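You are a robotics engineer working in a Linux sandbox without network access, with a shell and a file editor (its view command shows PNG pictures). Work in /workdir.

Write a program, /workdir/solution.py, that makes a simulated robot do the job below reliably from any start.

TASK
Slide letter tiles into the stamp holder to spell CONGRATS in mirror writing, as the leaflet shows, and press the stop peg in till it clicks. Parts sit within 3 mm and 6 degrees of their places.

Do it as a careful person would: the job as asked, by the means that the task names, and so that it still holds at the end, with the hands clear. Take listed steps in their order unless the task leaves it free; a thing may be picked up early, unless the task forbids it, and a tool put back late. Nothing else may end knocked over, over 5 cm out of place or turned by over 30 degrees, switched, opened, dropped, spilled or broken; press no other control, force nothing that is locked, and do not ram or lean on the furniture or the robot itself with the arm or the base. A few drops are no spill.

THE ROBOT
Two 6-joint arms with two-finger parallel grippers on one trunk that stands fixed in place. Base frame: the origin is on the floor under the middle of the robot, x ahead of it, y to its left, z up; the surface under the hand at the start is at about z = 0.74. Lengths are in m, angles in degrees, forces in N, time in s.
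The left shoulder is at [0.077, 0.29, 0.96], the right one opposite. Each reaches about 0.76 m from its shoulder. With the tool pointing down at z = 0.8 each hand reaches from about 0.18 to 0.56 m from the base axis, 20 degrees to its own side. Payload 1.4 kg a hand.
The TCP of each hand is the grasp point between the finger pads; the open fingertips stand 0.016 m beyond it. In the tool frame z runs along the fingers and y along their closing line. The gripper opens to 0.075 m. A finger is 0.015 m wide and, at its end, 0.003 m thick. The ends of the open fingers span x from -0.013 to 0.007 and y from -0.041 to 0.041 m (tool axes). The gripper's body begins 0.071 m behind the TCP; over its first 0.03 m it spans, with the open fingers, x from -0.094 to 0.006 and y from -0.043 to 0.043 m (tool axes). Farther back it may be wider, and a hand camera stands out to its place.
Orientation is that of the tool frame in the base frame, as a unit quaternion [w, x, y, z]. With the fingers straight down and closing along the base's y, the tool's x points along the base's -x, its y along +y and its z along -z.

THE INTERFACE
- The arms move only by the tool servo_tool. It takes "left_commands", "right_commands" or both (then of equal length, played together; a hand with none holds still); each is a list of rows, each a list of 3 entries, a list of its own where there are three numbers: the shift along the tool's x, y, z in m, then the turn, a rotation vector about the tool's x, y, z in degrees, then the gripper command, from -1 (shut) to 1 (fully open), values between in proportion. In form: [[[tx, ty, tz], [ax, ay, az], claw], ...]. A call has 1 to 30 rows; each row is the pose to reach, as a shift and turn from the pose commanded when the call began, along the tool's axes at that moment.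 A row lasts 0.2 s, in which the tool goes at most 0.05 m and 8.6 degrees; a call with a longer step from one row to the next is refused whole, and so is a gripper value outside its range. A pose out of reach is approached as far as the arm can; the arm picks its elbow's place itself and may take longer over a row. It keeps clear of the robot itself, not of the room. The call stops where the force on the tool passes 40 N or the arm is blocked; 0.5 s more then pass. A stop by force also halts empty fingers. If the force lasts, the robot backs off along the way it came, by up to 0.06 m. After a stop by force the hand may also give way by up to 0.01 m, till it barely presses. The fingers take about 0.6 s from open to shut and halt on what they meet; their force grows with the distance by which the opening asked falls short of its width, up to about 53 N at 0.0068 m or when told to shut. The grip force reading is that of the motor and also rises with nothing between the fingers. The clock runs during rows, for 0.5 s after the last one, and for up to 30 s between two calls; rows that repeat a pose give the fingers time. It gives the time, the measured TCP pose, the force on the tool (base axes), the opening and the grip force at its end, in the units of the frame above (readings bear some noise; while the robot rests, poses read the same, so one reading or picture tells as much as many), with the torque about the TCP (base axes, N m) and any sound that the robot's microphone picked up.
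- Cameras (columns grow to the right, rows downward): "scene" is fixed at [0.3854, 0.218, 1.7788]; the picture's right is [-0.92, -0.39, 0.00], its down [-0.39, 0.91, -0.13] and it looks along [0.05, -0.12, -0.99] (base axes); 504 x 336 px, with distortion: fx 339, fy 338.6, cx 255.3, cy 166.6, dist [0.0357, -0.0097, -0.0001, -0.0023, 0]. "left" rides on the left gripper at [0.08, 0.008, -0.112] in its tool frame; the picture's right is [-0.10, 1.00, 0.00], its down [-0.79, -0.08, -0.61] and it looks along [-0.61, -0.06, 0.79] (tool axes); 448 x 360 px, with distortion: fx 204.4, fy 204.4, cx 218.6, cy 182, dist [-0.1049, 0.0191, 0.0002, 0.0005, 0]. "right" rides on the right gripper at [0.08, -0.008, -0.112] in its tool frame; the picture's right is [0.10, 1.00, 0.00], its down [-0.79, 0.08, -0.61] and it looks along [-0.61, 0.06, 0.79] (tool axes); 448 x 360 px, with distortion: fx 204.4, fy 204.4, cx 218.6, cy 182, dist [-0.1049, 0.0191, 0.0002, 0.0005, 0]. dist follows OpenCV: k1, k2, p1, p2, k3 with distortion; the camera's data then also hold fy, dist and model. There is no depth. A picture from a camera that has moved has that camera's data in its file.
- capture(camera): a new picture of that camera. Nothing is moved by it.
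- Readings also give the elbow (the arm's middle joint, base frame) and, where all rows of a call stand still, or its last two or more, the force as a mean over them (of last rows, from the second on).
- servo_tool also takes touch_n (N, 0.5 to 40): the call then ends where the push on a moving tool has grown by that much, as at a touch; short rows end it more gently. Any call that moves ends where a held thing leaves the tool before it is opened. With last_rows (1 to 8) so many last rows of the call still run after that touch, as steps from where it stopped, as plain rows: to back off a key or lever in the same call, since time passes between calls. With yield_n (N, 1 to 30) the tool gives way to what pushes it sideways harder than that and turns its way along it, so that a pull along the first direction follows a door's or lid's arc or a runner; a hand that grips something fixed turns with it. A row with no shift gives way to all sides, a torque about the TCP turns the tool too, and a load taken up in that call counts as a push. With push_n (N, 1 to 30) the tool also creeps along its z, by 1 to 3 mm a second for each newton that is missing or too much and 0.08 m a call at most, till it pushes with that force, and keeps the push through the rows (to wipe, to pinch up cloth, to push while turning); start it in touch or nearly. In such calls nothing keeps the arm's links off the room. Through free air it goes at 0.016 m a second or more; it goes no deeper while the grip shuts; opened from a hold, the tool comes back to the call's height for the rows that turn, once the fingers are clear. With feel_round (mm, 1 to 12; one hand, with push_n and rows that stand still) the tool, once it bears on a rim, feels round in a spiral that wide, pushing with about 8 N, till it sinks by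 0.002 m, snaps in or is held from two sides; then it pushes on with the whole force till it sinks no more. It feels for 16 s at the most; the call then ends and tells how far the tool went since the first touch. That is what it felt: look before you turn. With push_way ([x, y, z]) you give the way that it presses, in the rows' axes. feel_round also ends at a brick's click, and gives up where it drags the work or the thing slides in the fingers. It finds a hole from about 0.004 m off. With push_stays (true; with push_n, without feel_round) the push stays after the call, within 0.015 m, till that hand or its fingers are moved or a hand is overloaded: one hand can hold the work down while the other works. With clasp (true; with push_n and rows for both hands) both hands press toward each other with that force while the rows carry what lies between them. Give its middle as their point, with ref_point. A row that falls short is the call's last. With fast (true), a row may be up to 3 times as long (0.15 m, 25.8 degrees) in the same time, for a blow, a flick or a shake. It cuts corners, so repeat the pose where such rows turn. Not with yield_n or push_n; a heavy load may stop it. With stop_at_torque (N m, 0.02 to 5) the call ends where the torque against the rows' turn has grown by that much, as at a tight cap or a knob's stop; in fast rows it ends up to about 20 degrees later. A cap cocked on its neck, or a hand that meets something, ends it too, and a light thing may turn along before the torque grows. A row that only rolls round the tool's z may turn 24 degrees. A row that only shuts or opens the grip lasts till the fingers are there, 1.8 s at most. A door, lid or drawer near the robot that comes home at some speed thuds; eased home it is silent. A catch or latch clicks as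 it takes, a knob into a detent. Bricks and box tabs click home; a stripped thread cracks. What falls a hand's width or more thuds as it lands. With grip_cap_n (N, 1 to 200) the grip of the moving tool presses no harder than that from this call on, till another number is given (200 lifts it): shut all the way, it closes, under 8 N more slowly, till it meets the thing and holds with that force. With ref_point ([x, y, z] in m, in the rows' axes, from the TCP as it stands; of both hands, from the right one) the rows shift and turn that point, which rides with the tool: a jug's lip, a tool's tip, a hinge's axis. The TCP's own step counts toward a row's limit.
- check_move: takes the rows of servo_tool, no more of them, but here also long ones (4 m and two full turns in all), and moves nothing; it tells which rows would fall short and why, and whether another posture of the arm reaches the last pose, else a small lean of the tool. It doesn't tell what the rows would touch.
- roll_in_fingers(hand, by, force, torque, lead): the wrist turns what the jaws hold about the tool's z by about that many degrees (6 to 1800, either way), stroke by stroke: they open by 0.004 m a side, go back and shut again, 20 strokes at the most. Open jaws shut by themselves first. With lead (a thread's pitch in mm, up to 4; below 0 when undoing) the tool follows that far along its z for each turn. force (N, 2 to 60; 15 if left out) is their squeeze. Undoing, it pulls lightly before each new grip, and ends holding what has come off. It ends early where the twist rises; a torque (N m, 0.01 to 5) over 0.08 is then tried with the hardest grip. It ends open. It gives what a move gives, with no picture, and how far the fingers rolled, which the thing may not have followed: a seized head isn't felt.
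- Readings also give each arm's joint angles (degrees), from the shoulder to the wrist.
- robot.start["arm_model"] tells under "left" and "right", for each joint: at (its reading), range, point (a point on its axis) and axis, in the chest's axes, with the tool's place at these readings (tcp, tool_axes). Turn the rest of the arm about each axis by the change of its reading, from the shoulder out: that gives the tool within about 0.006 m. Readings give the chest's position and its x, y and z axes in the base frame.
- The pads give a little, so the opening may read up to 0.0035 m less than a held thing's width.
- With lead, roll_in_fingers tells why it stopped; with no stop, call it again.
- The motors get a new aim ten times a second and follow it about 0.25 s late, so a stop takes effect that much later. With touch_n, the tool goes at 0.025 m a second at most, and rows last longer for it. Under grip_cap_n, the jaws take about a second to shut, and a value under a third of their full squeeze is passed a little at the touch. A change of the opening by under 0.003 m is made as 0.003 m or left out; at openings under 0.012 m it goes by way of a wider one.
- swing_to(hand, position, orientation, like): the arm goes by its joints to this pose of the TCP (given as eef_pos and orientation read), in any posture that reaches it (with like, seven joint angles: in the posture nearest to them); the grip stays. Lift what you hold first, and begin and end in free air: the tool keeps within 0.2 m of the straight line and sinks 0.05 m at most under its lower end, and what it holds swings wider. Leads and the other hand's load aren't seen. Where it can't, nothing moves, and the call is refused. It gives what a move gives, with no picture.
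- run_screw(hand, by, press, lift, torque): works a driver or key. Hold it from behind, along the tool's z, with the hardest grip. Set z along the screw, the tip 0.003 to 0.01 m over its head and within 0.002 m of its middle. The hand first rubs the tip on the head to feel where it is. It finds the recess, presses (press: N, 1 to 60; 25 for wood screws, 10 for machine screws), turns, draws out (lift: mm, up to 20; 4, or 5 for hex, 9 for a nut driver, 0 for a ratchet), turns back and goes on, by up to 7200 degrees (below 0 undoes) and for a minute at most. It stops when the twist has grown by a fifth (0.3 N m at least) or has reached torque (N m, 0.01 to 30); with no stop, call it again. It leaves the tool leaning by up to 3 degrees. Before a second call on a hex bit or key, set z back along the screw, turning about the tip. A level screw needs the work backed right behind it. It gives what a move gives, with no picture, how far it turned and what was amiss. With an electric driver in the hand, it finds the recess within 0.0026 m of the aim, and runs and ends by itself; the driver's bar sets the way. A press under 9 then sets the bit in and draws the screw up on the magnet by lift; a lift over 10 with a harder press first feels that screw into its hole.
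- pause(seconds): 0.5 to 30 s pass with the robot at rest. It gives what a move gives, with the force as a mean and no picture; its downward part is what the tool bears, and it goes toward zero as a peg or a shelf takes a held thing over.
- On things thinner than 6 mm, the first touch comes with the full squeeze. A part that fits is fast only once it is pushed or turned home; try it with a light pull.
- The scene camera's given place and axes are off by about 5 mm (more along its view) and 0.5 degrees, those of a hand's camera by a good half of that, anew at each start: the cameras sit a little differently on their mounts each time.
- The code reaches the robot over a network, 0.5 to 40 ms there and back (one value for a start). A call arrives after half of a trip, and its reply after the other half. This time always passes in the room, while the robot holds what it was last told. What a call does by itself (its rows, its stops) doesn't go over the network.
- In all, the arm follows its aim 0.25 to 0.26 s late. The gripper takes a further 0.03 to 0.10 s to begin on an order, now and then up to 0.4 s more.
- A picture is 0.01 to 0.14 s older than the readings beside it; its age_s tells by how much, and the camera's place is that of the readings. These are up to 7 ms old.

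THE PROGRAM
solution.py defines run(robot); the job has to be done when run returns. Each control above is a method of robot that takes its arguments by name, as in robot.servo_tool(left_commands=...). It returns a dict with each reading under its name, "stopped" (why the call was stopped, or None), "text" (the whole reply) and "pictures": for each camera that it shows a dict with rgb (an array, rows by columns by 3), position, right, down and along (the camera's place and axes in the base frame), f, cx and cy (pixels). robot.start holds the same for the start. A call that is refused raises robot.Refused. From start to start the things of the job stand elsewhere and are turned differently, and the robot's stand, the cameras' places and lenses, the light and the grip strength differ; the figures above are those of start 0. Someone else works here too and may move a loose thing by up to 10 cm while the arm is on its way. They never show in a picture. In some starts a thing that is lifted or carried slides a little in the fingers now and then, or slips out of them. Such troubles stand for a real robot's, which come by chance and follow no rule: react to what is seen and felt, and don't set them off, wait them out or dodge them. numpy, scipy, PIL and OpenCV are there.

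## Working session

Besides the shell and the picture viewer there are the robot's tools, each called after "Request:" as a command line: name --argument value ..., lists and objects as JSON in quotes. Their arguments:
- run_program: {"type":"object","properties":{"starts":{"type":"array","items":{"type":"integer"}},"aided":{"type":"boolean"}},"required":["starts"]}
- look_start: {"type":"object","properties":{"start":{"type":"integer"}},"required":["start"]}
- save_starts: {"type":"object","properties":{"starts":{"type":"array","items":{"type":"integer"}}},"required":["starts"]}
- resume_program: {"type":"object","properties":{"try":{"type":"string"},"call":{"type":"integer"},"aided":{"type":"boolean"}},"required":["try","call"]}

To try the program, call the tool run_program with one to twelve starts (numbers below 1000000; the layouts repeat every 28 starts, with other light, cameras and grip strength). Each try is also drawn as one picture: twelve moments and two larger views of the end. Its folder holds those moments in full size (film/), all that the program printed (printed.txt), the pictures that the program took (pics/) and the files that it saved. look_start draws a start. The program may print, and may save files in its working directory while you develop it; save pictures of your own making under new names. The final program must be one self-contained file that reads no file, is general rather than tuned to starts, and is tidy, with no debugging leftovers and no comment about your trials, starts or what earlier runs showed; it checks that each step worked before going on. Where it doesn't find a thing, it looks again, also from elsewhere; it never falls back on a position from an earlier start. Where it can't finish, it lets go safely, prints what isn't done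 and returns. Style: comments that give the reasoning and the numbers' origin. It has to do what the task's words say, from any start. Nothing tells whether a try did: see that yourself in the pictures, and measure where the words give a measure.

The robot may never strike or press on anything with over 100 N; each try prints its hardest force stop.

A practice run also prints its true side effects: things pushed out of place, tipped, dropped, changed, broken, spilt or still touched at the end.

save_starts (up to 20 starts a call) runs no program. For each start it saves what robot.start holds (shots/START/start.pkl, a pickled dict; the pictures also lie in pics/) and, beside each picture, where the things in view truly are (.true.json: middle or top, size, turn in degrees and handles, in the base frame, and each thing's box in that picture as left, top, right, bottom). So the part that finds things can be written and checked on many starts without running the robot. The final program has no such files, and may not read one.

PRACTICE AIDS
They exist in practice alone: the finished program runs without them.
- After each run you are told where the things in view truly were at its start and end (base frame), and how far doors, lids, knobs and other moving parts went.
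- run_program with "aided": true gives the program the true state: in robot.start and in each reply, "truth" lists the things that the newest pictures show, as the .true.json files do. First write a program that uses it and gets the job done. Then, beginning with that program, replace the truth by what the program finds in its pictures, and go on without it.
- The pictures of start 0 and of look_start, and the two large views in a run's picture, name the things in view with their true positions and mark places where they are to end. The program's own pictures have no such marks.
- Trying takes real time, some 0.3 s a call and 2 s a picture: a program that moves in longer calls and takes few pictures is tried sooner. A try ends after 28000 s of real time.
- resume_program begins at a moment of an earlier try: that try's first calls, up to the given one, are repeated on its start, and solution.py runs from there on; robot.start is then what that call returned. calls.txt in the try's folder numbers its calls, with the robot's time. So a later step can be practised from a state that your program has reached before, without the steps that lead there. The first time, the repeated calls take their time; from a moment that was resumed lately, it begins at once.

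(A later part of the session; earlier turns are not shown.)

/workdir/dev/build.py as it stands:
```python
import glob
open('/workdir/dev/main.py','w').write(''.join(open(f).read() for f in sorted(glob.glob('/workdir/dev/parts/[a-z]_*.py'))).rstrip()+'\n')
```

View /tmp/m.png

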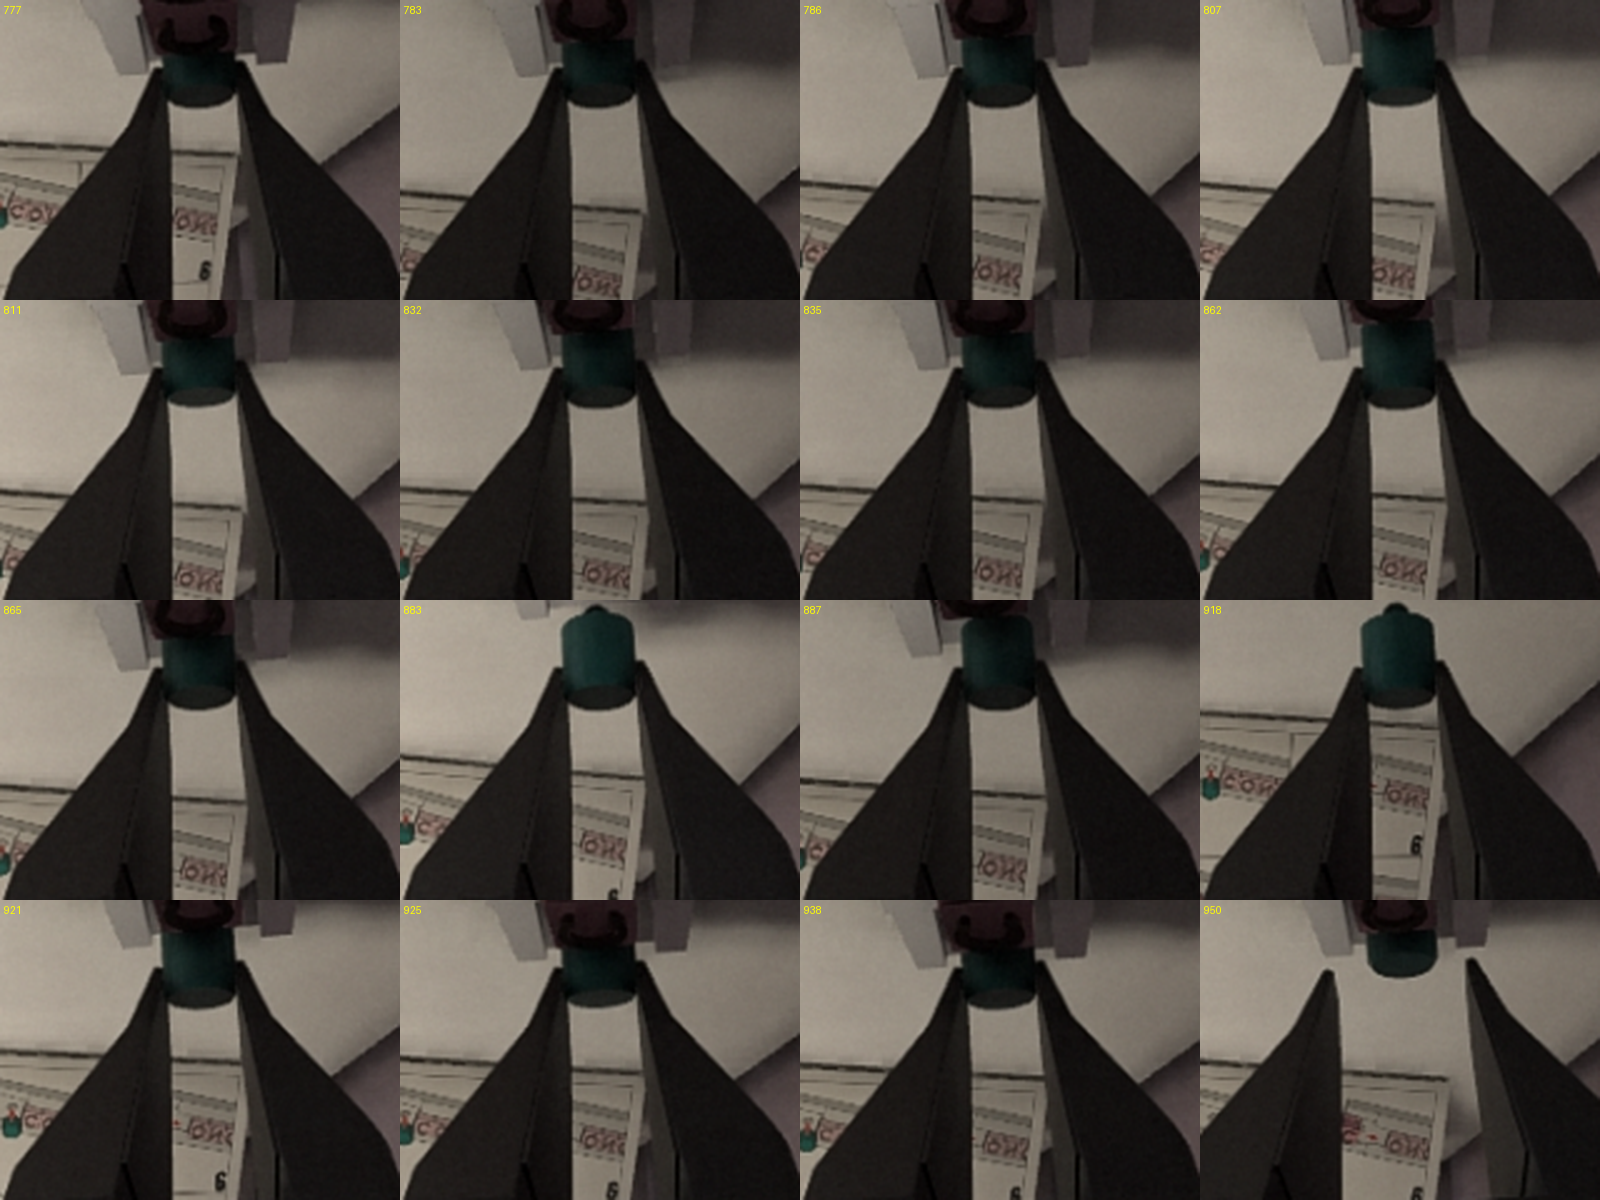

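```bash
cd /workdir; python - <<'E'
from PIL import Image, ImageDraw
names="901 915 931 934 938 950 955 958 960 963 969 990".split()
W=Image.new('RGB',(4*448,3*360))
for i,n in enumerate(names):
    im=Image.open(f'runs/057_start315/pics/{n}_left.png').convert('RGB')
    im=im.point(lambda v:min(255,int(v*1.5)))
    ImageDraw.Draw(im).text((4,4),n,fill=(255,255,0))
    W.paste(im,(i%4*448,i//4*360))
W.save('/tmp/m.png')
E
sed -n 186,326p dev/parts/g_job.py; grep -n "def thrust" -A32 dev/parts/f_arm.py
```

```text
    def clasp(self, arm, name, hold, opening):
        """Bring the open hand down round a thing and shut it."""
        arm.opening = opening
        self.approach(arm, name, hold, raised(hold, 30), (*hold[:2, 3], 0), opening)
        arm.grip(0)

    def draw(self, goal):
        """Draw the holder along the table by its flanks."""
        world, (hand, hold) = self.world, self.plan.haul(goal)
        arm = self.use(hand)
        self.clasp(arm, "holder", hold, FULL_WIDTH)
        if abs(arm.width - 2 * FLANK) > 6:
            raise Trouble("the fingers missed the holder")
        # It weighs about 17 N. With a third of that taken off, some 5 N make it slide.
        pose, pull = world.pose("holder"), 2
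        hold, way = inv(pose) @ self.tool(arm), unit((goal - pose)[:3, 3])
        left = (goal - pose)[:3, 3] @ way
        while left > 5 and pull < 13:
            q = world.joints(hand, frame(-way * max(left - 10, 0)) @ goal @ hold)
            arm.bear(q, self.flex(arm, TIP * Z, pull * way + 6 * Z), 5 * (q - arm.q))
            pose = self.tool(arm) @ inv(hold)
            before, left = left, (goal - pose)[:3, 3] @ way
            pull += left > before - 4
        arm.relax()
        arm.grip(FULL_WIDTH)
        self.plan.vacated.extend(apply(world.pose("holder"), HOLDER.corners))
        world.put("holder", frame((*pose[:2, 3], 0), heading(pose) * Z), flat(4, 2))
        self.rise(arm, 35)
        self.confirm(arm, "holder")
        if (goal - world.pose("holder"))[:3, 3] @ way > 25:
            raise Trouble("the holder did not come all the way")

    def make_handy(self):
        """If the holder stands too far off or too near the wall, draw it to a better place."""
        self.draws -= 1
        goal = self.plan.handier()
        if goal is not None:
            self.draw(goal)
        self.draws = 0

    def restore(self):
        """Bring the holder back, since nothing may end over 50 mm from where it stood."""
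        way = (self.home - self.world.pose("holder"))[:3, 3]
        if norm(way) < 40:
            return self.done.add("holder")
        for short in (0, 15, 30):
            goal = frame(-short * unit(way)) @ self.home
            if self.plan.haul(goal):
                return self.draw(goal)
        raise Trouble("the holder cannot be put back")

    def take(self, name):
        """Pick a thing up; a tile that no grip can reach is dragged nearer instead."""
        world, plan = self.world, self.plan
        choice = plan.grip(name)
        if not choice and name == "peg":
            raise Trouble("no grip can bring the peg to its hole")
        if not choice:
            return self.drag(name)
        arm, hold = self.use(choice[0]), choice[1]
        roomy = plan.clearance((world.pose(name) @ hold)[None], WIDE + 8, skip=[name])[0] > 3
        self.clasp(arm, name, hold, WIDE if roomy else NARROW)
        pose = world.pose(name)
        if not 17 < arm.width < 26:
            self.lose(name, pose)
            raise Trouble(f"the fingers missed {name}")
        if name == "peg":  # being round, it counts as square to the jaws
            pose = pose @ turn(Z, heading(inv(pose) @ self.tool(arm) @ turn(Y, 180)))
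        plan.vacated.append(pose[:3, 3])
        if world.carrier(name) == "room":
            self.taken_from[name] = pose
        # The jaws centre it and square it up, about all but their closing line.
        local = inv(self.tool(arm)) @ pose
        local[1, 3] = 0
        local = local @ frame(rotation=np.degrees(np.cross(local[1, :3], np.round(local[1, :3]))))
        blind = plan.blind(arm.hand, self.tool(arm)[None], name)[0]
        world.put(name, local, np.full(6, 0.4), arm.hand)
        world.shake(name, 3 if blind else 1, 0.5)
        self.fumbles = 0
        self.rise(arm)
        if not blind:
            self.confirm(arm, name)

    def drag(self, name):
        """Drag a tile by its top, in strokes, to where it can be taken.

        The fingers may slip forward on it, and from 3 mm past its middle they tip it.
        Set anew near its rear edge after every 25 mm, they do not get that far.
        """
        world, way = self.world, self.plan.way_in(name)
        goal = world.pose(name)[:3, 3] + way
        for _ in range(round(norm(way) / 25)):
            due = self.stroke(name, goal - world.pose(name)[:3, 3])
            if not world.carrier(name):
                self.search(name)
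            if norm((world.pose(name) - due)[:3, 3]) > 15:
                raise Trouble(f"{name} did not follow the fingers")

    def stroke(self, name, rest):
        """Drag a tile part of the rest of its way; gives the pose that it should then have."""
        world = self.world
        for behind, length in (8, 25), (2, 10):  # if its rear is out of reach, only a little
            way = unit(rest) * min(norm(rest), length)
            spot = world.pose(name)[:3, 3] + LETTER_Z * Z - behind * unit(way)
            choice = self.plan.poise(name, spot, way)
            if choice:
                break
        else:  # it may have been misread, so it is sought anew
            del world.places[name]
            self.lost[name] = len(self.views), self.plan.ground()
            raise Trouble(f"{name} is out of reach")
        hand, tool, back = choice
        arm, local = self.use(hand), inv(world.pose(name))
        arm.opening = WIDE  # shut fingers would hide it
        hover = local @ raised(tool, HOVER)
        self.approach(arm, name, hover, local @ back, apply(local, spot[None])[0], 0)
        tool = raised(world.pose(name) @ hover, -HOVER)
        q = world.joints(hand, tool)
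        # Under 4 N, the joints' friction could lift the fingers off it.
        press, pull = (self.flex(arm, TIP * Z, force) for force in (-4 * Z, 2 * unit(way)))
        arm.follow(np.vstack([np.linspace(arm.q, q, 5), np.linspace(q, q + press, 10),
                              np.linspace(q, q + pull, 3) + press,
                              self.plan.line(hand, q, frame(way) @ tool, 4) + press + pull]))
        self.rise(arm, 40)
        due = frame(way) @ world.pose(name)
        self.lose(name, due)
        arm.grip(WIDE)
        self.snap(arm)
        return due

    def put_down(self, arm, name, pose):
        """Lower a held thing onto a pose in the room, and leave it there."""
        world = self.world
        self.glide(arm, raised(pose, -3) @ inv(world.local(name)), 5)
        now = world.pose(name, self.tool(arm))
        arm.grip(NARROW)
        world.put(name, frame((*now[:2, 3], pose[2, 3]), heading(now) * Z), flat(2, 2))
        self.rise(arm)

    def stand_down(self, arm, name):
        """Stand a held tile where the next grip can seat it."""
100:    def thrust(self, q, flex, force):
101-        """Bear with this force for a moment, given the flex per newton, and ease off to 5 N.
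102-
103-        Left to stand, so long a lead of the command would count as the arm being blocked.
104-        """
105-        forces = np.interp(range(1, 13), (0, 5, 8, 12), (5, force, force, 5))
106-        self.send(q + np.outer(forces, flex) + self.lead(q, np.clip(10 * flex, -1, 1)))
107-
108-    def relax(self):
109-        """Take the strain out of the joints."""
110-        self.send([*np.linspace(self.aim, self.q, 6)[1:], self.q])
111-
112-    def grip(self, opening):
113-        self.opening = opening
114-        self.send([self.aim] * 2)
115-
116-
```

View /tmp/m.png

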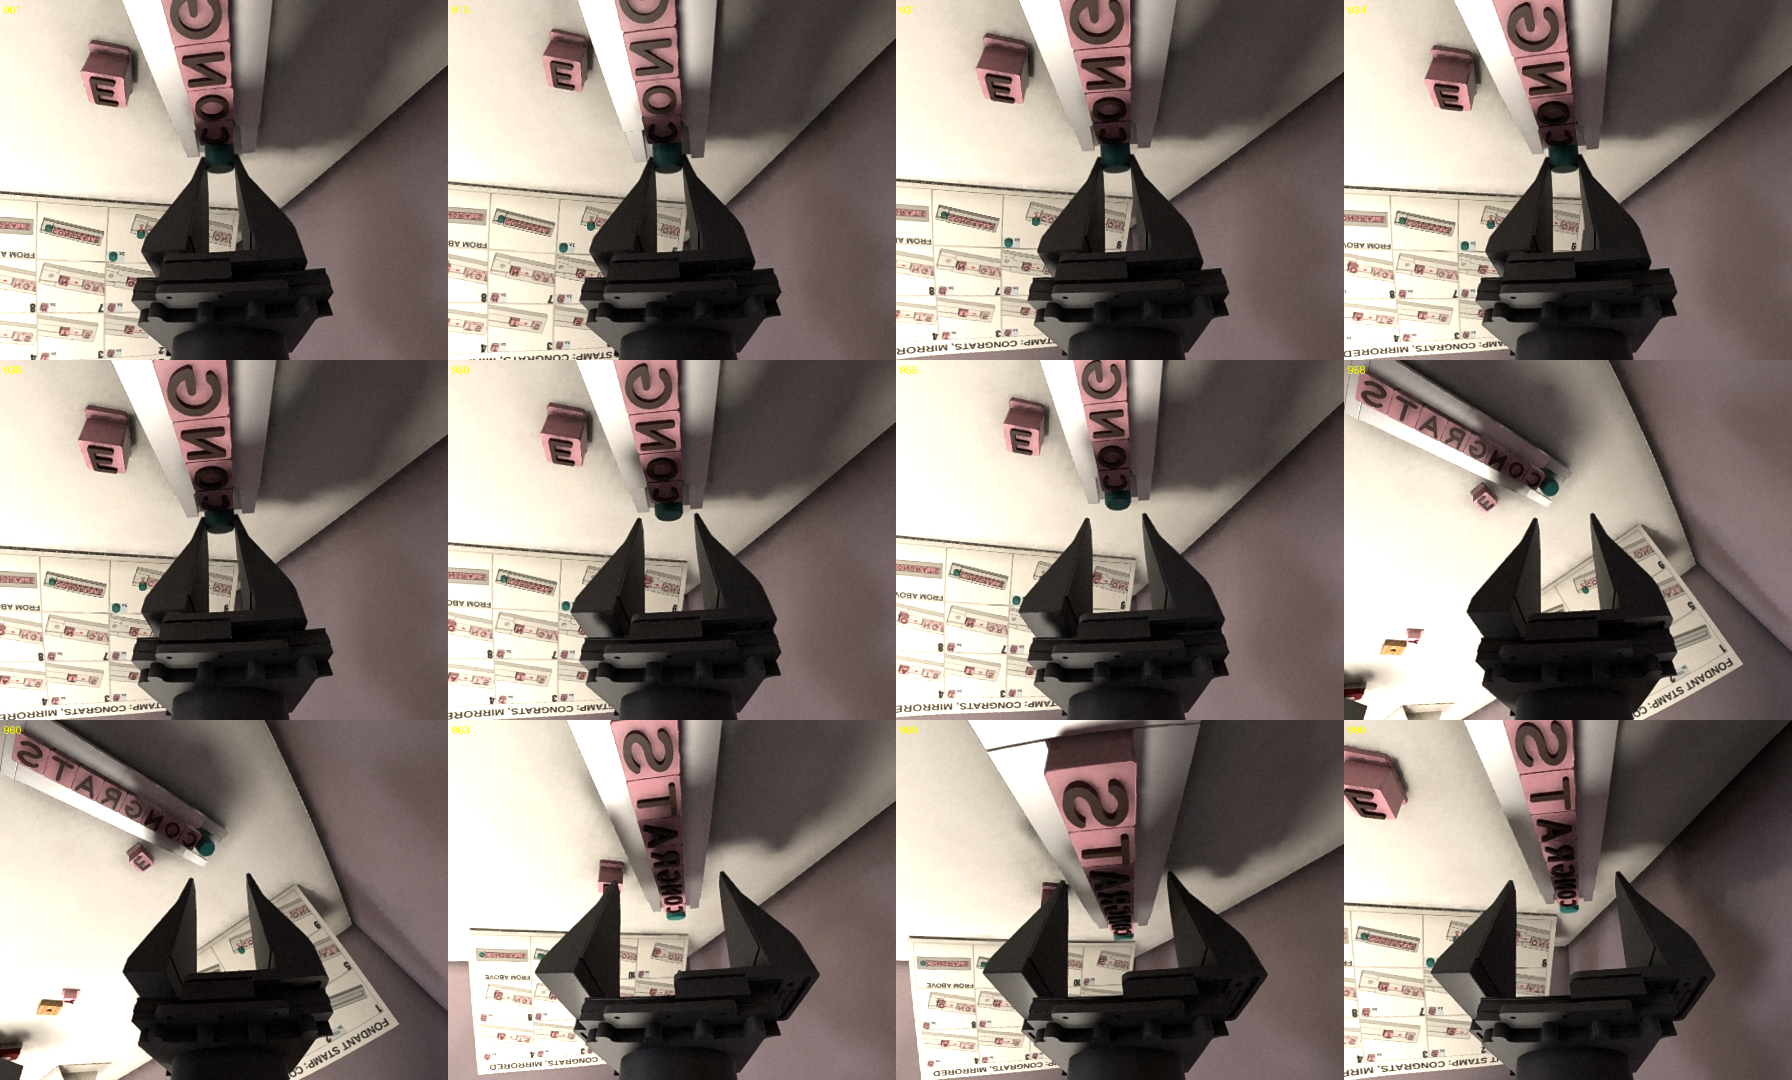

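```bash
cd /workdir; cat dev/mk.sh; cat dev/sm.sh; cat dev/wrap.py 2>/dev/null | head -150; ls dev
```

```text
#!/bin/sh
cd /workdir; python dev/build.py; cat dev/main.py dev/wrap.py > solution.py; python -c "import ast;ast.parse(open('solution.py').read())" && python -c "import solution" 
#!/bin/sh
# summary of runs: troubles with the snap before each
for r in /workdir/runs/$1*; do echo "#### ${r##*/} $(grep '^==' $r/trace.txt | sed "s/== //; s/ at call.*//; s/[][']//g" | awk '{k=substr($1,1,2); if($2!=p&&$2!=""){printf " %s:",$2;p=$2}; if(k=="ta")k="t"; if($1=="seat")k="s"; if(k=="sl")k="p"; if($1=="draw")k="H"; printf "%s,", k}' | cut -c1-330)"; grep -v '^==' $r/trace.txt | awk '/^!!/{print substr(prev,1,140) " <<" substr($0,11,40)} /^  call/{if(c++<4)print substr($0,1,150)} /Error|^cpu|^end|Refused/{if(!/^!!/)print substr($0,1,150)} /^ *[0-9]/{prev=$0; sub(/ F \[.*/,"",prev); gsub(/  +/," ",prev)}' | awk '{if(n++<16||/^cpu|^end/)print}' | sed 's/ is not where it should be/ ?/; s/ of its place//'; done

# ======== development wrapper: logs everything, never steers
import pickle as _pk, copy as _cp, time as _tm, traceback as _tb, sys as _sys
np.set_printoptions(suppress=True, precision=1, linewidth=200)
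_LOG = []; _OUT = open('trace.txt', 'w')
def _say(*a): print(*a, file=_OUT, flush=True)
def _truths(tr):
    T = {}
    for t in tr or ():
        n = t['name']; n = n[7].upper() if 'tile' in n else {'stamp holder': 'holder', 'teal stop peg': 'peg'}.get(n, n)
        if n: T[n] = (np.array(t['centre']) * 1e3 - TABLE, t.get('yaw', 0), t.get('tilt', 0), t.get('foot_top_z', [0])[0] * 1e3 - 740)
    return T
class _Robot:
    def __init__(s, r): s.r = r; s.start = r.start; s.Refused = r.Refused; s.n = 0; s.T = {}; s.T0 = {}; s.data = None
    def __getattr__(s, k):
        def f(**kw):
            s.n += 1; r = getattr(s.r, k)(**kw)
            if k == 'capture': s.T.update(_truths(r.get('truth'))); s.T0 = {**s.T, **s.T0}; s.data = r['pictures'][kw['camera']]
            else:
                extra = [l for l in r['text'].split('\n') if not l.startswith(('time', 'left_', 'right_', 'chest', 'head pan', 'left joints', 'right joints', 'stops so far'))]
                if extra: _say('  call', s.n, k, extra)
                _LOG.append(dict(n=s.n, kind=k, reply={a: b for a, b in r.items() if a not in ('pictures', 'truth')}, kw=kw))
            return r
        return f
_snap = Job.snap
def _snap2(s, arm):
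    W = s.world; before = _cp.deepcopy(W.__dict__ | {'lines': None, 'tried': None}); before['cov'] = before['cov'].astype(np.float32)
    out = _snap(s, arm); R = s.robot; f = _sys._getframe(1)
    while f.f_code.co_name in ('confirm', 'felt'): f = f.f_back
    name = f.f_locals.get('name')
    _LOG.append(dict(n=R.n, kind='snap', before=before, data=R.data, hand=arm.hand, q=arm.q, aim=arm.aim, width=arm.width, T=dict(R.T), where=f.f_code.co_name, name=name))
    msg = f'{R.n:4d} {f.f_code.co_name} {arm.hand[0]} {name or ""} w{arm.width:.1f} '
    if name in W.places and 'holder' in W.places and W.carrier(name) in ('room', 'holder', arm.hand):
        P = W.pose(name, s.tool(arm))
        msg += f'share {out.get(name, -1):.2f} h {out.get("holder", -1):.2f} '
        msg += f'inhand {twist(inv(s.tool(arm)) @ P)[:3]} ' if f.f_code.co_name == 'take' else f'est {twist(inv(W.pose("holder")) @ P)} '
        if name in R.T and 'holder' in R.T:
            h, t = R.T['holder'], R.T[name]
            msg += f'true {apply(turn(Z, -h[1]), (t[0] - h[0])[None])[0][:2]} z{t[3]:.0f} yaw{(t[1] - h[1] + 180) % 360 - 180:.0f} tilt{t[2]:.0f}'
    if f.f_code.co_name != 'survey': _say(msg, 'F', np.array(arm.reply[arm.hand + '_contact_force']), 'strain', arm.aim - arm.q)
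    return out
Job.snap = _snap2
_sv = Job.survey
def _sv2(s):
    _say('== survey [] at call', s.robot.n); _sv(s)
    _say('   wall', 0, s.plan.wall[0] * 100, s.plan.wall[1], 'missing', set(SOLIDS) - set(s.world.places))
Job.survey = _sv2
def _step(k):
    g = getattr(Job, k)
    def f(s, *a, **kw):
        _say(f'== {k} {[x for x in a if isinstance(x, str)]} at call {s.robot.n}')
        try: return g(s, *a, **kw)
        except Trouble as e: _say('!! trouble', e) if not getattr(e, 'said', 0) else 0; e.said = 1; raise
    setattr(Job, k, f)
for _k in ('take', 'seat', 'slide', 'stand_down', 'drag', 'recover', 'search', 'draw', 'press', 'put_back'):
    if hasattr(Job, _k): _step(_k)
_run = run
def run(robot):
    t0 = _tm.process_time(); R = _Robot(robot)
    if 'left' not in R.start.get('pictures', {}) or 'right' not in R.start['pictures']:
        R.start = dict(R.start); R.start['pictures'] = {h: robot.capture(camera=h)['pictures'][h] for h in SIDE}
    try: _run(R)
    except Exception: _say(_tb.format_exc()); print(_tb.format_exc()[-600:])
    _say('end', {n: (R.T[n][0] - t[0]).round().tolist() for n, t in R.T0.items() if n not in (*WORD, 'peg') and norm(R.T[n][0] - t[0]) > 2})
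    _say('cpu', round(_tm.process_time() - t0), 'calls', R.n)
    _pk.dump(dict(log=_LOG, start={k: v for k, v in robot.start.items()}), open('log.pkl', 'wb'))
__pycache__
build.py
cal1.py
cal2.py
cal3.py
cal4.py
crop.py
data.py
e1.py
e50.py
e51.py
ed.py
fh.py
fit_006_start8.pkl
fit_007_start0.pkl
fit_007_start24.pkl
fit_007_start27.pkl
fit_007_start5.pkl
fit_009_start8.pkl
full.py
glyph.pkl
glyph.py
grip.py
hold1.py
kdata.pkl
kin.py
lay.py
lay2.py
lay3.py
lg.py
m.png
m1.png
main.py
main_046.py
main_050.py
main_pre_tidy.py
mk.sh
mont.py
nudges.pkl
ov.py
ov0.png
ov16.png
parts
parts_017
parts_019
parts_020
parts_022
parts_028
parts_030
parts_031
parts_035
parts_043
parts_046
parts_050
parts_pre_tidy
pb.py
pegseq.pkl
pg.sh
res.pkl
resume.py
show.py
sm.sh
st1.py
st2.py
st3.py
st_022_start12_peg_take.pkl
st_022_start18_C_take.pkl
st_022_start18_peg_take.pkl
st_022_start22_peg_take.pkl
st_022_start7_peg_take.pkl
st_022_start8_peg_take.pkl
st_028_start50_S_61.pkl
st_032_start63_S_132.pkl
sv.py
t1.py
t10.py
t11.py
t12.py
t13.py
t14.py
t15.py
t16.py
t17.py
t18.py
t19.py
t2.py
t20.py
t21.py
t22.py
t23.py
t24.py
t25.py
t26.py
t27.py
t28.py
t29.py
t3.py
t30.py
t31.py
t31_after.txt
t31_before.txt
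t32.py
t33.py
t34.py
t35.py
t36.py
t37.py
t38.py
t39.py
t4.py
t40.py
t41.py
t42.py
t43.py
t44.py
t45.py
t5.py
t50.py
t51.npy
t51.py
t52.pkl
t52.py
t53.py
t54.py
t55.py
t56.py
t57.py
t58.npy
t58.py
t59.py
t6.py
t60.py
t61.py
t62.py
t63.py
t64.py
t7.py
t70.py
t71.py
t72.pkl
t72.py
t73.py
t74.py
t75.pkl
t75.py
t76.py
t77.py
t78.py
t79.py
t8.py
t80.py
t81.py
t82.py
t83.py
t84.py
t9.py
tidy1.py
vis.py
wrap.py
x_drag.py
x_drag2.py
x_drag3.py
xp1.py
xp2.py
xp3.py
```

```bash
cd /workdir; cat dev/parts/f_arm.py; grep -n "def touch" -B1 -A32 dev/parts/d_world.py
```

```text
# --------------------------------------------------------------------------- motion

# N m per degree by which a joint's command leads it, from force readings under strain.
STIFFNESS = np.array([1.4, 1.4, 1.4, 0.175, 0.175, 0.175])


class Arm:
    """Drives one arm by its joints, making up for their friction."""

    def __init__(self, robot, hand):
        self.robot, self.hand, self.clicked = robot, hand, False
        self.note(robot.start)
        self.aim, self.opening, self.parked = self.q, FULL_WIDTH, False
        self.extra = np.zeros(6)

    def note(self, reply):
        self.reply, self.q = reply, read_joints(self.hand, reply)
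        self.width = 1000 * reply[self.hand + "_grip_width"]
        self.listen(reply)

    def listen(self, reply):
        self.clicked |= any(sound in str(reply.get("heard")) for sound in ("click", "snap"))

    def rest(self):
        """Wait till the arm has stopped swinging; stretched out, it may take seconds."""
        for _ in range(10):
            before = self.q
            self.note(self.robot.pause(seconds=0.5))
            if np.abs(self.q - before).max() < 0.15:
                break

    def swing(self, q):
        """Go to these joint angles. Unlike rows, this does not build on the last command."""
        tool, s = forward(self.hand, q), -SIDE[self.hand]
        with contextlib.suppress(self.robot.Refused):  # then the arm stays as it is
            self.note(self.robot.swing_to(
                hand=self.hand, position=((tool[:3, 3] + TABLE) / 1000).tolist(),
                orientation=np.roll(Rotation.from_matrix(tool[:3, :3]).as_quat(), 1).tolist(),
                like=np.array([s * q[0], q[1], 0, q[2], q[3], s * q[4] + 90, s * q[5]]).tolist()))
            self.aim = q

    def send(self, aims):
        """Command these joint angles, a row each, or more where a step is too long for one."""
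        rows = [self.aim]
        for aim in np.clip(aims, LOW - 3, HIGH + 3):
            step = twist(inv(forward(self.hand, rows[-1])) @ forward(self.hand, aim))
            count = int(max(norm(step[:3]) / 40, norm(step[3:]) / 7.5)) + 1
            rows.extend(np.linspace(rows[-1], aim, count + 1)[1:])
        claw = 2 * self.opening / FULL_WIDTH - 1
        for first in range(1, len(rows), 30):
            some = np.array(rows[first:first + 30])
            steps = twist(inv(forward(self.hand, self.aim)) @ forward(self.hand, some))
            commands = [[(step[:3] / 1000).tolist(), step[3:].tolist(), claw] for step in steps]
            try:
                self.note(self.robot.servo_tool(**{self.hand + "_commands": commands}))
            except self.robot.Refused as refusal:
                raise Trouble(str(refusal)) from None
            self.aim, self.parked = some[-1], False
            if self.reply["stopped"]:
                self.aim = self.q
                raise Trouble(self.reply["stopped"])
            if "out of reach" in self.reply["text"]:
                self.swing(self.q)  # so that the command is known again
                if norm((forward(self.hand, some[-1]) - forward(self.hand, self.q))[:3, 3]) > 25:
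                    raise Trouble(f"the {self.hand} hand fell short")
                return self.send(np.reshape(rows[first + 30:], (-1, 6)))

    def lead(self, q, way):
        """How far ahead a joint's command must be as it moves this way (-1 to 1).

        The shoulder's friction grows with its load; it and the elbow also sag a little.
        """
        lag = np.array([0.36, 0.41, 0.95, 0.8, 0.75, 0.82]) + 0.11 * load(q) * (0, 1, 0, 0, 0, 0)
        return way * lag - (0, 0.25, 0.15, 0, 0, 0)

    def follow(self, path):
        """Move through these joint angles and come to rest.

        Stretched out, the arm swings with a period of about four rows; taking the mean
        over as many leaves it still.
        """
        path = np.vstack([[self.q] * 3, path, [path[-1]] * 3])
        path = np.lib.stride_tricks.sliding_window_view(path, 4, 0).mean(-1)
        way = np.clip(np.diff(path, axis=0, prepend=self.q[None]) / 0.02, -1, 1)
        aims = path + self.lead(path, way)
        self.send(np.vstack([aims, aims[-1]]))

    def nudge(self, step):
        """Move some joints a little; the others stay. Each learns from its shortfall."""
        way, before = np.sign(step), self.q
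        loose = self.q + self.lead(self.q, way) + way * self.extra
        self.send(np.where(way, loose + np.outer((0.25, 0.5, 0.75, 1, 1), step), self.aim))
        self.extra = np.clip(self.extra + way * (before + step - self.q) / 2, -0.7, 0.7)

    def bear(self, q, flex, way):
        """Strain against something that holds the joints near q; they are to give this way."""
        aim = q + flex + self.lead(q, np.clip(way, -1, 1))
        self.send([*np.linspace(self.aim, aim, 4)[1:], aim])

    def thrust(self, q, flex, force):
        """Bear with this force for a moment, given the flex per newton, and ease off to 5 N.

        Left to stand, so long a lead of the command would count as the arm being blocked.
        """
        forces = np.interp(range(1, 13), (0, 5, 8, 12), (5, force, force, 5))
        self.send(q + np.outer(forces, flex) + self.lead(q, np.clip(10 * flex, -1, 1)))

    def relax(self):
        """Take the strain out of the joints."""
        self.send([*np.linspace(self.aim, self.q, 6)[1:], self.q])

    def grip(self, opening):
        self.opening = opening
        self.send([self.aim] * 2)


71-
72:    def touch(self, name, hand, q, aim, height):
73-        """Learn from a held thing's resting at a height; this tells how far off it is."""
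74-        def lowest(x):
75-            pose = self.pose(name, self.tool(hand, q, aim, x), x)
76-            return apply(pose, SOLIDS[name].corners)[..., 2].min(-1) - 0.3
77-
78-        slope = (lowest(self.x + 1e-3 * np.eye(len(self.x))) - lowest(self.x)) / 1e-3
79-        gain = self.cov @ slope / (slope @ self.cov @ slope + 0.5**2)
80-        self.x += gain * (height - lowest(self.x))
81-        self.cov -= np.outer(gain, slope @ self.cov)
82-
83-    def loaded(self):
84-        return [name for name in self.places if self.carrier(name) == "holder"]
85-
86-    def held(self, hand):
87-        return next((name for name in self.places if self.carrier(name) == hand), None)
88-
89-    def carrier(self, name):
90-        return self.places[name][0] if name in self.places else None
91-
92-    def moved(self, key, x=None):
93-        x = (self.x if x is None else x)[..., self.slot[key]]
94-        return frame(x[..., :3], x[..., 3:])
95-
96-    def local(self, name, x=None):
97-        """A thing's pose in its carrier's frame."""
98-        return self.places[name][1] @ self.moved(name, x)
99-
100-    def pose(self, name, tool=None, x=None):
101-        """A thing's pose in the room; for a held thing, give the tool's."""
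102-        carrier, pose = self.carrier(name), self.local(name, x)
103-        if carrier == "holder":
104-            return self.pose("holder", x=x) @ pose
```

```bash
cd /workdir; sh dev/mk.sh; cat dev/pg.sh; grep -l "did not click" runs/*/printed.txt | tr '\n' ' '
```

```text
#!/bin/sh
# peg lines of a run, short
sed -n "/== seat \['peg/,\$p" /workdir/runs/$1/trace.txt | grep -v "stops so far: .'\]$" | head -${2:-20} | sed 's/ strain.*//; s/share //; s/  */ /g; s/ peg / /' | cut -c1-130
runs/019_start1/printed.txt runs/057_start315/printed.txt 
```

Request:
run_program --starts '[315,270]' --aided true

```text
start 315: the program ran to its end; ended at 1665 s after 929 calls; force stops 0; side effects: stamp e was pushed out of place; picture: runs/058_start315/film.png
truly, at the start (base frame, m): stamp holder middle [0.627, 0.096, 0.751], turned -31.0 degrees; letter s tile middle [0.464, -0.039, 0.752], turned -97.0 degrees; letter t tile middle [0.271, -0.117, 0.752], turned -110.0 degrees; letter a tile middle [0.533, -0.014, 0.752], turned -72.0 degrees; letter r tile middle [0.227, -0.025, 0.752], turned 124.0 degrees; letter g tile middle [0.395, 0.113, 0.752], turned -82.0 degrees; letter n tile middle [0.382, -0.114, 0.752], turned -140.0 degrees; letter o tile middle [0.39, -0.213, 0.752], turned 130.0 degrees; letter c tile middle [0.283, -0.054, 0.752], turned -84.0 degrees; teal stop peg middle [0.278, -0.275, 0.761], turned 145.0 degrees; letter y tile middle [0.332, -0.24, 0.752], turned -119.0 degrees; peg block middle [0.278, -0.275, 0.747], turned -125.0 degrees; letter e tile middle [0.516, 0.042, 0.752], turned -144.0 degrees; stamp leaflet middle [0.678, -0.24, 0.873], turned -143.0 degrees
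truly, at the end (base frame, m): stamp holder middle [0.537, 0.07, 0.751], turned -40.0 degrees; letter s tile middle [0.468, 0.128, 0.766], turned -40.0 degrees; letter t tile middle [0.485, 0.114, 0.766], turned -40.0 degrees; letter a tile middle [0.501, 0.1, 0.766], turned -40.0 degrees; letter r tile middle [0.518, 0.086, 0.766], turned -40.0 degrees; letter g tile middle [0.535, 0.072, 0.766], turned -40.0 degrees; letter n tile middle [0.551, 0.057, 0.766], turned -40.0 degrees; letter o tile middle [0.568, 0.043, 0.766], turned 140.0 degrees; letter c tile middle [0.585, 0.029, 0.766], turned -40.0 degrees; letter y tile middle [0.332, -0.24, 0.752], turned -119.0 degrees
holder is not where it should be
the hand could not be lined up with holder
the peg did not click
stopped in row 8 (left hand): the arm was blocked; the commanded pose is now the measured one
stopped in row 7 (left hand): the arm was blocked; the commanded pose is now the measured one
stopped in row 8 (left hand): the arm was blocked; the commanded pose is now the measured one
stopped in row 7 (left hand): the arm was blocked; the commanded pose is now the measured one
the left hand fell short
peg is not where it should be
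peg was not found
Not put in: peg

start 270: the program ran to its end; ended at 1012 s after 536 calls; force stops 0; side effects: none; picture: runs/058_start270/film.png
truly, at the start (base frame, m): stamp holder middle [0.41, 0.071, 0.751], turned -121.0 degrees; letter s tile middle [0.66, 0.102, 0.752], turned -164.0 degrees; letter t tile middle [0.355, -0.107, 0.752], turned 30.0 degrees; letter a tile middle [0.477, -0.084, 0.752], turned -100.0 degrees; letter r tile middle [0.601, -0.05, 0.752], turned 24.0 degrees; letter g tile middle [0.178, -0.203, 0.752], turned 159.0 degrees; letter n tile middle [0.407, -0.059, 0.752], turned 130.0 degrees; letter o tile middle [0.606, 0.266, 0.752], turned -91.0 degrees; letter c tile middle [0.708, 0.134, 0.752], turned 42.0 degrees; teal stop peg middle [0.229, -0.16, 0.761], turned 112.0 degrees; letter y tile middle [0.403, -0.17, 0.752], turned -119.0 degrees; peg block middle [0.229, -0.16, 0.747], turned -158.0 degrees; red velvet bar middle [0.187, -0.364, 0.753], turned -126.0 degrees; letter e tile middle [0.587, 0.113, 0.752], turned -144.0 degrees; stamp leaflet middle [0.757, -0.17, 0.873], turned -136.0 degrees
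truly, at the end (base frame, m): stamp holder middle [0.41, 0.071, 0.751], turned -121.0 degrees; letter s tile middle [0.455, 0.149, 0.766], turned 59.0 degrees; letter t tile middle [0.445, 0.13, 0.766], turned -121.0 degrees; letter a tile middle [0.434, 0.111, 0.766], turned -121.0 degrees; letter r tile middle [0.422, 0.093, 0.766], turned -121.0 degrees; letter g tile middle [0.225, -0.212, 0.752], turned 172.0 degrees; letter n tile middle [0.407, -0.059, 0.752], turned 130.0 degrees; letter o tile middle [0.606, 0.266, 0.752], turned -91.0 degrees; letter c tile middle [0.708, 0.134, 0.752], turned 42.0 degrees; teal stop peg middle [0.229, -0.16, 0.761], turned 112.0 degrees; red velvet bar middle [0.187, -0.364, 0.753], turned -126.0 degrees; lemon bar middle [0.124, -0.301, 0.753], turned -139.0 degrees; blondie middle [0.12, -0.424, 0.753], turned -143.0 degrees; peg block middle [0.229, -0.16, 0.747], turned -158.0 degrees; letter y tile middle [0.403, -0.17, 0.752], turned -119.0 degrees
truly, parts that move: pink box front wall turns from 90 (shut) to 0 (open) degrees: -0 at the start, -0 to -0 on the way, -0 at the end
G is not where it should be
G is not where it should be
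G is not where it should be
G is not where it should be
G is not where it should be
G is not where it should be
G is not where it should be
G is not where it should be
Not put in: G, N, O, C, peg
```

```bash
cd /workdir; cp dev/main.py solution.py; cp -r dev/parts dev/parts_057; sh dev/sm.sh 058; sed -n "/== take \['peg/,\$p" runs/058_start315/trace.txt | sed 's/share //; s/  */ /g; s/ peg / /' | cut -c1-190 | head -90
```

```text
#### 058_start270 su, S:se,t,s,p, T:t,s,p, A:t,s,p, R:t,s,st,t,s,p, G:t,dr,se,t,dr,t,re,se,t,re,se,t,re,se,t,re,se,t,re,se,t,re,se,t,re,se,t,re,
 387 approach l G w54.1 share 0.00 h -1.00 est [339.1 -13.7 0. 0. 0. -66.7] true [337.9 -12.8] z0 yaw-67 tilt0 << G ?
 406 approach l G w54.1 share 0.00 h -1.00 est [338.7 -14.2 0. 0. 0. -66.9] true [337.9 -12.8] z0 yaw-67 tilt0 << G ?
 425 approach l G w54.1 share 0.00 h -1.00 est [339. -14.1 0. 0. 0. -67.6] true [337.9 -12.8] z0 yaw-67 tilt0 << G ?
 438 approach l G w54.1 share 0.00 h -1.00 est [339. -13.9 0. 0. 0. -67.8] true [337.9 -12.8] z0 yaw-67 tilt0 << G ?
 463 approach l G w54.1 share 0.00 h -1.00 est [339.2 -14.3 0. 0. 0. -66.6] true [337.9 -12.8] z0 yaw-67 tilt0 << G ?
 486 approach l G w54.1 share 0.00 h -1.00 est [339.2 -14.6 0. 0. 0. -67.1] true [337.9 -12.8] z0 yaw-67 tilt0 << G ?
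 509 approach l G w54.1 share 0.00 h -1.00 est [339.1 -14.3 0. 0. 0. -67.3] true [337.9 -12.8] z0 yaw-67 tilt0 << G ?
 528 approach l G w54.1 share 0.00 h -1.00 est [338.9 -14.7 0. 0. 0. -67.5] true [337.9 -12.8] z0 yaw-67 tilt0 << G ?
end {}
cpu 46 calls 536
#### 058_start315 su,H,re,su,H,re,H, S:t,s,p, T:t,s,p, A:t,s,p, R:t,s,st,t,s,p, G:t,s,p, N:t,s,st,t,s,p, O:t,s,p, C:t,s,p, peg:t,s,pr,re,s,pu,re,s,pu,re,s,pu,re,s,pu,re,s,pu,re,t,re,se,re,
 65 approach l holder w74.5 share 0.25 h 0.25 est [ 0. 0. 0. 0. 0. -0.] true [0. 0.] z0 yaw0 tilt0 << holder ?
 162 approach l holder w74.9 share 0.90 h 0.90 est [ 0. 0. 0. 0. 0. -0.] true [0. 0.] z0 yaw0 tilt0 << the hand could not be lined up with hol
  call 790 servo_tool ['stopped in row 7 (left hand): the arm was blocked; the commanded pose is now the measured one']
 784 seat l peg w20.3 share 1.00 h 0.87 est [88.5 -0.2 12.7 0.2 -0.5 0.3] true [86. -0.2] z13 yaw-124 tilt1 << the peg did not click
  call 803 servo_tool ["left hand out of reach, approached as far as the arm can: row 7 (row 7: the arm can't take that pose from this posture; short 
 801 put_back l peg w20.3 share 1.00 h -1.00 est [ -56.6 -426.6 34.2 0.2 -0. -56.7] true [ 2. -414.7] z33 yaw-174 tilt8 << stopped in row 8 (left hand): the arm w
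  call 814 servo_tool ["left hand out of reach, approached as far as the arm can: row 6 (row 6: the arm can't take that pose from this posture; short 
 812 put_back l peg w20.3 share 1.00 h -1.00 est [ -52.8 -436.6 25.8 -0.2 0.2 -57.7] true [ 6.2 -424.3] z26 yaw-175 tilt7 << stopped in row 7 (left hand): the arm w
  call 825 servo_tool ["left hand out of reach, approached as far as the arm can: row 8 (row 8: the arm would meet the robot's body; short by 0.005 m 
 823 put_back l peg w20.3 share 1.00 h -1.00 est [ -56.6 -431. 20.7 -0.4 1.2 -57.2] true [ 1.7 -418.9] z20 yaw-174 tilt8 << stopped in row 8 (left hand): the arm w
 835 put_back l peg w20.3 share 1.00 h -1.00 est [ -59.5 -427.9 23.2 0.1 1.3 -57.2] true [ -0.9 -415.9] z22 yaw-174 tilt9 << stopped in row 7 (left hand): the arm w
 847 put_back l peg w20.3 share 1.00 h -1.00 est [ -43.8 -438.6 44. 0.3 -0.8 -57. ] true [ 14.6 -425. ] z45 yaw-174 tilt5 << the left hand fell short
 869 approach l peg w54.2 share 0.00 h -1.00 est [ -37. -444.8 6. 0. 0. -57.3] true [ 14.6 -425. ] z45 yaw-174 tilt5 << peg ?
 922 search r peg w54.6  << peg was not found
end {'holder': [-90.0, -26.0, 0.0], 'E': [-8.0, -8.0, 0.0], 'peg block': [-3.0, 2.0, 0.0]}
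cpu 105 calls 929
== take ['peg'] at call 755
 762 approach l w53.9 1.00 h -1.00 est [ -39.8 -443.6 6. 0. 0. 32.7] true [ -39.5 -444.1] z6 yaw178 tilt0 F [-2.3 4.7 -0.5] strain [-0.2 0.5 -1.2 1.1 0.3 0.5]
 766 approach l w53.9 1.00 h -1.00 est [ -39.8 -443.6 6. 0. 0. 32.7] true [ -39.5 -444.1] z6 yaw178 tilt0 F [-0.3 -1.3 2.1] strain [ 0. 1.8 0.5 -0.6 0.7 0.2]
 770 take l w20.3 1.00 h -1.00 inhand [17.1 -0.2 34.3] true [ -36.7 -444.7] z39 yaw178 tilt1 F [ 0.6 -3.7 -2. ] strain [-0.1 -1.8 -0.6 0.9 -0.1 0.1]
== seat ['peg'] at call 770
 774 seat l w20.3 0.95 h 0.96 est [86.2 -3.5 34.6 -0.2 0.9 -0.1] true [84.6 -3.5] z34 yaw-125 tilt1 F [ 2.1 -0.3 1.2] strain [ 0.1 1.6 -0.2 -0.9 -0.2 0. ]
 777 seat l w20.3 0.94 h 0.91 est [86.5 -3.3 14.2 0.1 1. -0.3] true [85.4 -3. ] z14 yaw-125 tilt2 F [-4.1 2.7 0.8] strain [ 0.3 1.6 0.2 -1.2 -0. 0.5]
 781 seat l w20.3 1.00 h 0.98 est [87.5 -0.4 18.7 -0.1 0.7 3.1] true [86. -0.2] z18 yaw-121 tilt2 F [-0.4 -1. -1.8] strain [ 0.3 -1.9 -1.5 1.3 -0.6 -0.8]
 784 seat l w20.3 1.00 h 0.87 est [88.5 -0.2 12.7 0.2 -0.5 0.3] true [86. -0.2] z13 yaw-124 tilt1 F [ 4.5 -2.1 1.2] strain [ 0.2 -1.1 1.1 -1.1 1. 0.7]
== press ['peg'] at call 784
 call 790 servo_tool ['stopped in row 7 (left hand): the arm was blocked; the commanded pose is now the measured one']
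!! trouble the did not click
== recover [] at call 790
 797 recover l w20.3 0.86 h 0.36 est [88.2 0.4 16.6 0.1 -7.9 0.3] true [86.8 0.3] z18 yaw-124 tilt1 F [ 2.6 -1.7 -5.4] strain [ 0. -0.7 0.3 0.3 -0. 0.1]
== seat ['peg'] at call 797
== put_back ['peg'] at call 797
 801 put_back l w20.3 1.00 h -1.00 est [ -56.6 -426.6 34.2 0.2 -0. -56.7] true [ 2. -414.7] z33 yaw-174 tilt8 F [-0.8 2.2 2. ] strain [-0.1 3.3 -3. 0.7 0.3 0. ]
 call 803 servo_tool ["left hand out of reach, approached as far as the arm can: row 7 (row 7: the arm can't take that pose from this posture; short by 0.008 m and 2.0 degrees)", 'stopped in
!! trouble stopped in row 8 (left hand): the arm was blocked; the commanded pose is now the measured one
== recover [] at call 803
 809 recover l w20.3 1.00 h -1.00 est [ -51. -438.9 55.3 0.1 -1.4 -58.1] true [ 9.5 -426.7] z55 yaw-175 tilt5 F [ 0.1 -0.4 0.6] strain [-0.1 0.1 -0.4 0.2 -0. 0. ]
== seat ['peg'] at call 809
== put_back ['peg'] at call 809
 812 put_back l w20.3 1.00 h -1.00 est [ -52.8 -436.6 25.8 -0.2 0.2 -57.7] true [ 6.2 -424.3] z26 yaw-175 tilt7 F [ 0.5 -1. -0.6] strain [ 0.1 -0.9 0.2 0.1 0. -0.2]
 call 814 servo_tool ["left hand out of reach, approached as far as the arm can: row 6 (row 6: the arm can't take that pose from this posture; short by 0.023 m and 4.0 degrees)", 'stopped in
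!! trouble stopped in row 7 (left hand): the arm was blocked; the commanded pose is now the measured one
== recover [] at call 814
 820 recover l w20.3 1.00 h -1.00 est [ -59.7 -431.6 35.7 -0.5 1.6 -57.6] true [ 0.1 -420.2] z34 yaw-175 tilt8 F [ 1.2 -2.5 0.5] strain [-0.1 0.2 -1.6 0.2 -0. 0.1]
== seat ['peg'] at call 820
== put_back ['peg'] at call 820
 823 put_back l w20.3 1.00 h -1.00 est [ -56.6 -431. 20.7 -0.4 1.2 -57.2] true [ 1.7 -418.9] z20 yaw-174 tilt8 F [ 1.1 -2.8 -0.5] strain [-0. -1.3 -0.1 -0.5 -0.2 0.1]
 call 825 servo_tool ["left hand out of reach, approached as far as the arm can: row 8 (row 8: the arm would meet the robot's body; short by 0.005 m and 1.0 degrees)", 'stopped in row 8 (lef
!! trouble stopped in row 8 (left hand): the arm was blocked; the commanded pose is now the measured one
== recover [] at call 825
 832 recover l w20.3 1.00 h -1.00 est [ -57.5 -429.9 30.4 -0.1 0.6 -58.2] true [ 1. -418.2] z30 yaw-175 tilt9 F [ 1.6 -3.9 -1. ] strain [-0.1 -0.5 -1.9 0.4 0.1 0.1]
== seat ['peg'] at call 832
== put_back ['peg'] at call 832
 835 put_back l w20.3 1.00 h -1.00 est [ -59.5 -427.9 23.2 0.1 1.3 -57.2] true [ -0.9 -415.9] z22 yaw-174 tilt9 F [ 1. -3.4 -1.9] strain [-0. -1. -3.3 0.4 -0.1 0.1]
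 call 837 servo_tool ['stopped in row 7 (left hand): the arm was blocked; the commanded pose is now the measured one']
!! trouble stopped in row 7 (left hand): the arm was blocked; the commanded pose is now the measured one
== recover [] at call 837
 844 recover l w20.3 1.00 h -1.00 est [ -50.3 -434. 49.9 0.4 0.1 -57.1] true [ 7.8 -421.6] z50 yaw-174 tilt6 F [-0.6 2.1 -1. ] strain [-0.1 0. -1.3 0.2 -0. 0. ]
== seat ['peg'] at call 844
== put_back ['peg'] at call 844
 847 put_back l w20.3 1.00 h -1.00 est [ -43.8 -438.6 44. 0.3 -0.8 -57. ] true [ 14.6 -425. ] z45 yaw-174 tilt5 F [ 0.6 0. -0.2] strain [ 0. 0.4 0.7 -0.1 0.3 0.1]
 call 859 servo_tool ['left hand out of reach, approached as far as the arm can: row 1 (row 1: the arm is stretched; short by 0.014 m and 1.0 degrees)']
!! trouble the left hand fell short
== recover [] at call 860
 866 recover l w38.1 F [ 1.7 -2.8 0. ] strain [ 0.1 -0.3 -0.1 -0.2 0. -0. ]
== take ['peg'] at call 866
 869 approach l w54.2 0.00 h -1.00 est [ -37. -444.8 6. 0. 0. -57.3] true [ 14.6 -425. ] z45 yaw-174 tilt5 F [ 1.6 -3.9 0.2] strain [ 0.3 -1.2 0.7 -1.2 0.9 0.6]
!! trouble is not where it should be
== recover [] at call 869
 874 recover l w54.2 F [ 2.2 -4.7 -0.3] strain [-0.1 -0.2 0.5 -0.2 -0.1 0. ]
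== search ['peg'] at call 874
 880 search r w54.6 F [-0.9 -0.9 -0.4] strain [ 0.1 -0.3 0.6 -0.3 0.4 -0.5]
 883 search r w54.6 F [-1.9 -0.3 -1.3] strain [-0. 0. 0.3 0.3 -0.2 0.4]
 887 search r w54.6 F [0. 0.6 0.4] strain [ 0.5 -0.7 0.8 0.1 0. -0.4]
 894 search l w54.2 F [-0.7 -0.1 -0.3] strain [-0.1 0. -0.6 0.4 -0.4 0.7]
 900 search r w54.6 F [-1.4 -1. 0. ] strain [ 0.3 0. -0.3 -0.2 -0.5 0.8]
 903 search r w54.6 F [1. 0.3 0.6] strain [-0.2 -0. -0.1 -0.3 0.5 -0.8]
 907 search r w54.6 F [ 0.9 0.1 -1.1] strain [ 0.1 -0.3 0. 0.4 -0.5 -0.7]
 910 search r w54.6 F [-0.9 -0.5 -0.5] strain [-0.2 0.1 0. -0.1 0.7 0.3]
 916 search l w54.2 F [-1.5 0.5 -0.7] strain [-0.3 0. -0.7 0.6 -0.2 -0.6]
 922 search r w54.6 F [-1.2 -1.5 -0.4] strain [ 0.3 0. 0.1 -0.4 0.2 0.3]
!! trouble was not found
== recover [] at call 922
 927 recover r w54.6 F [0.4 0.4 0.4] strain [-0.1 -0.1 0. -0. -0.1 -0. ]
end {'holder': [-90.0, -26.0, 0.0], 'E': [-8.0, -8.0, 0.0], 'peg block': [-3.0, 2.0, 0.0]}
cpu 105 calls 929
```

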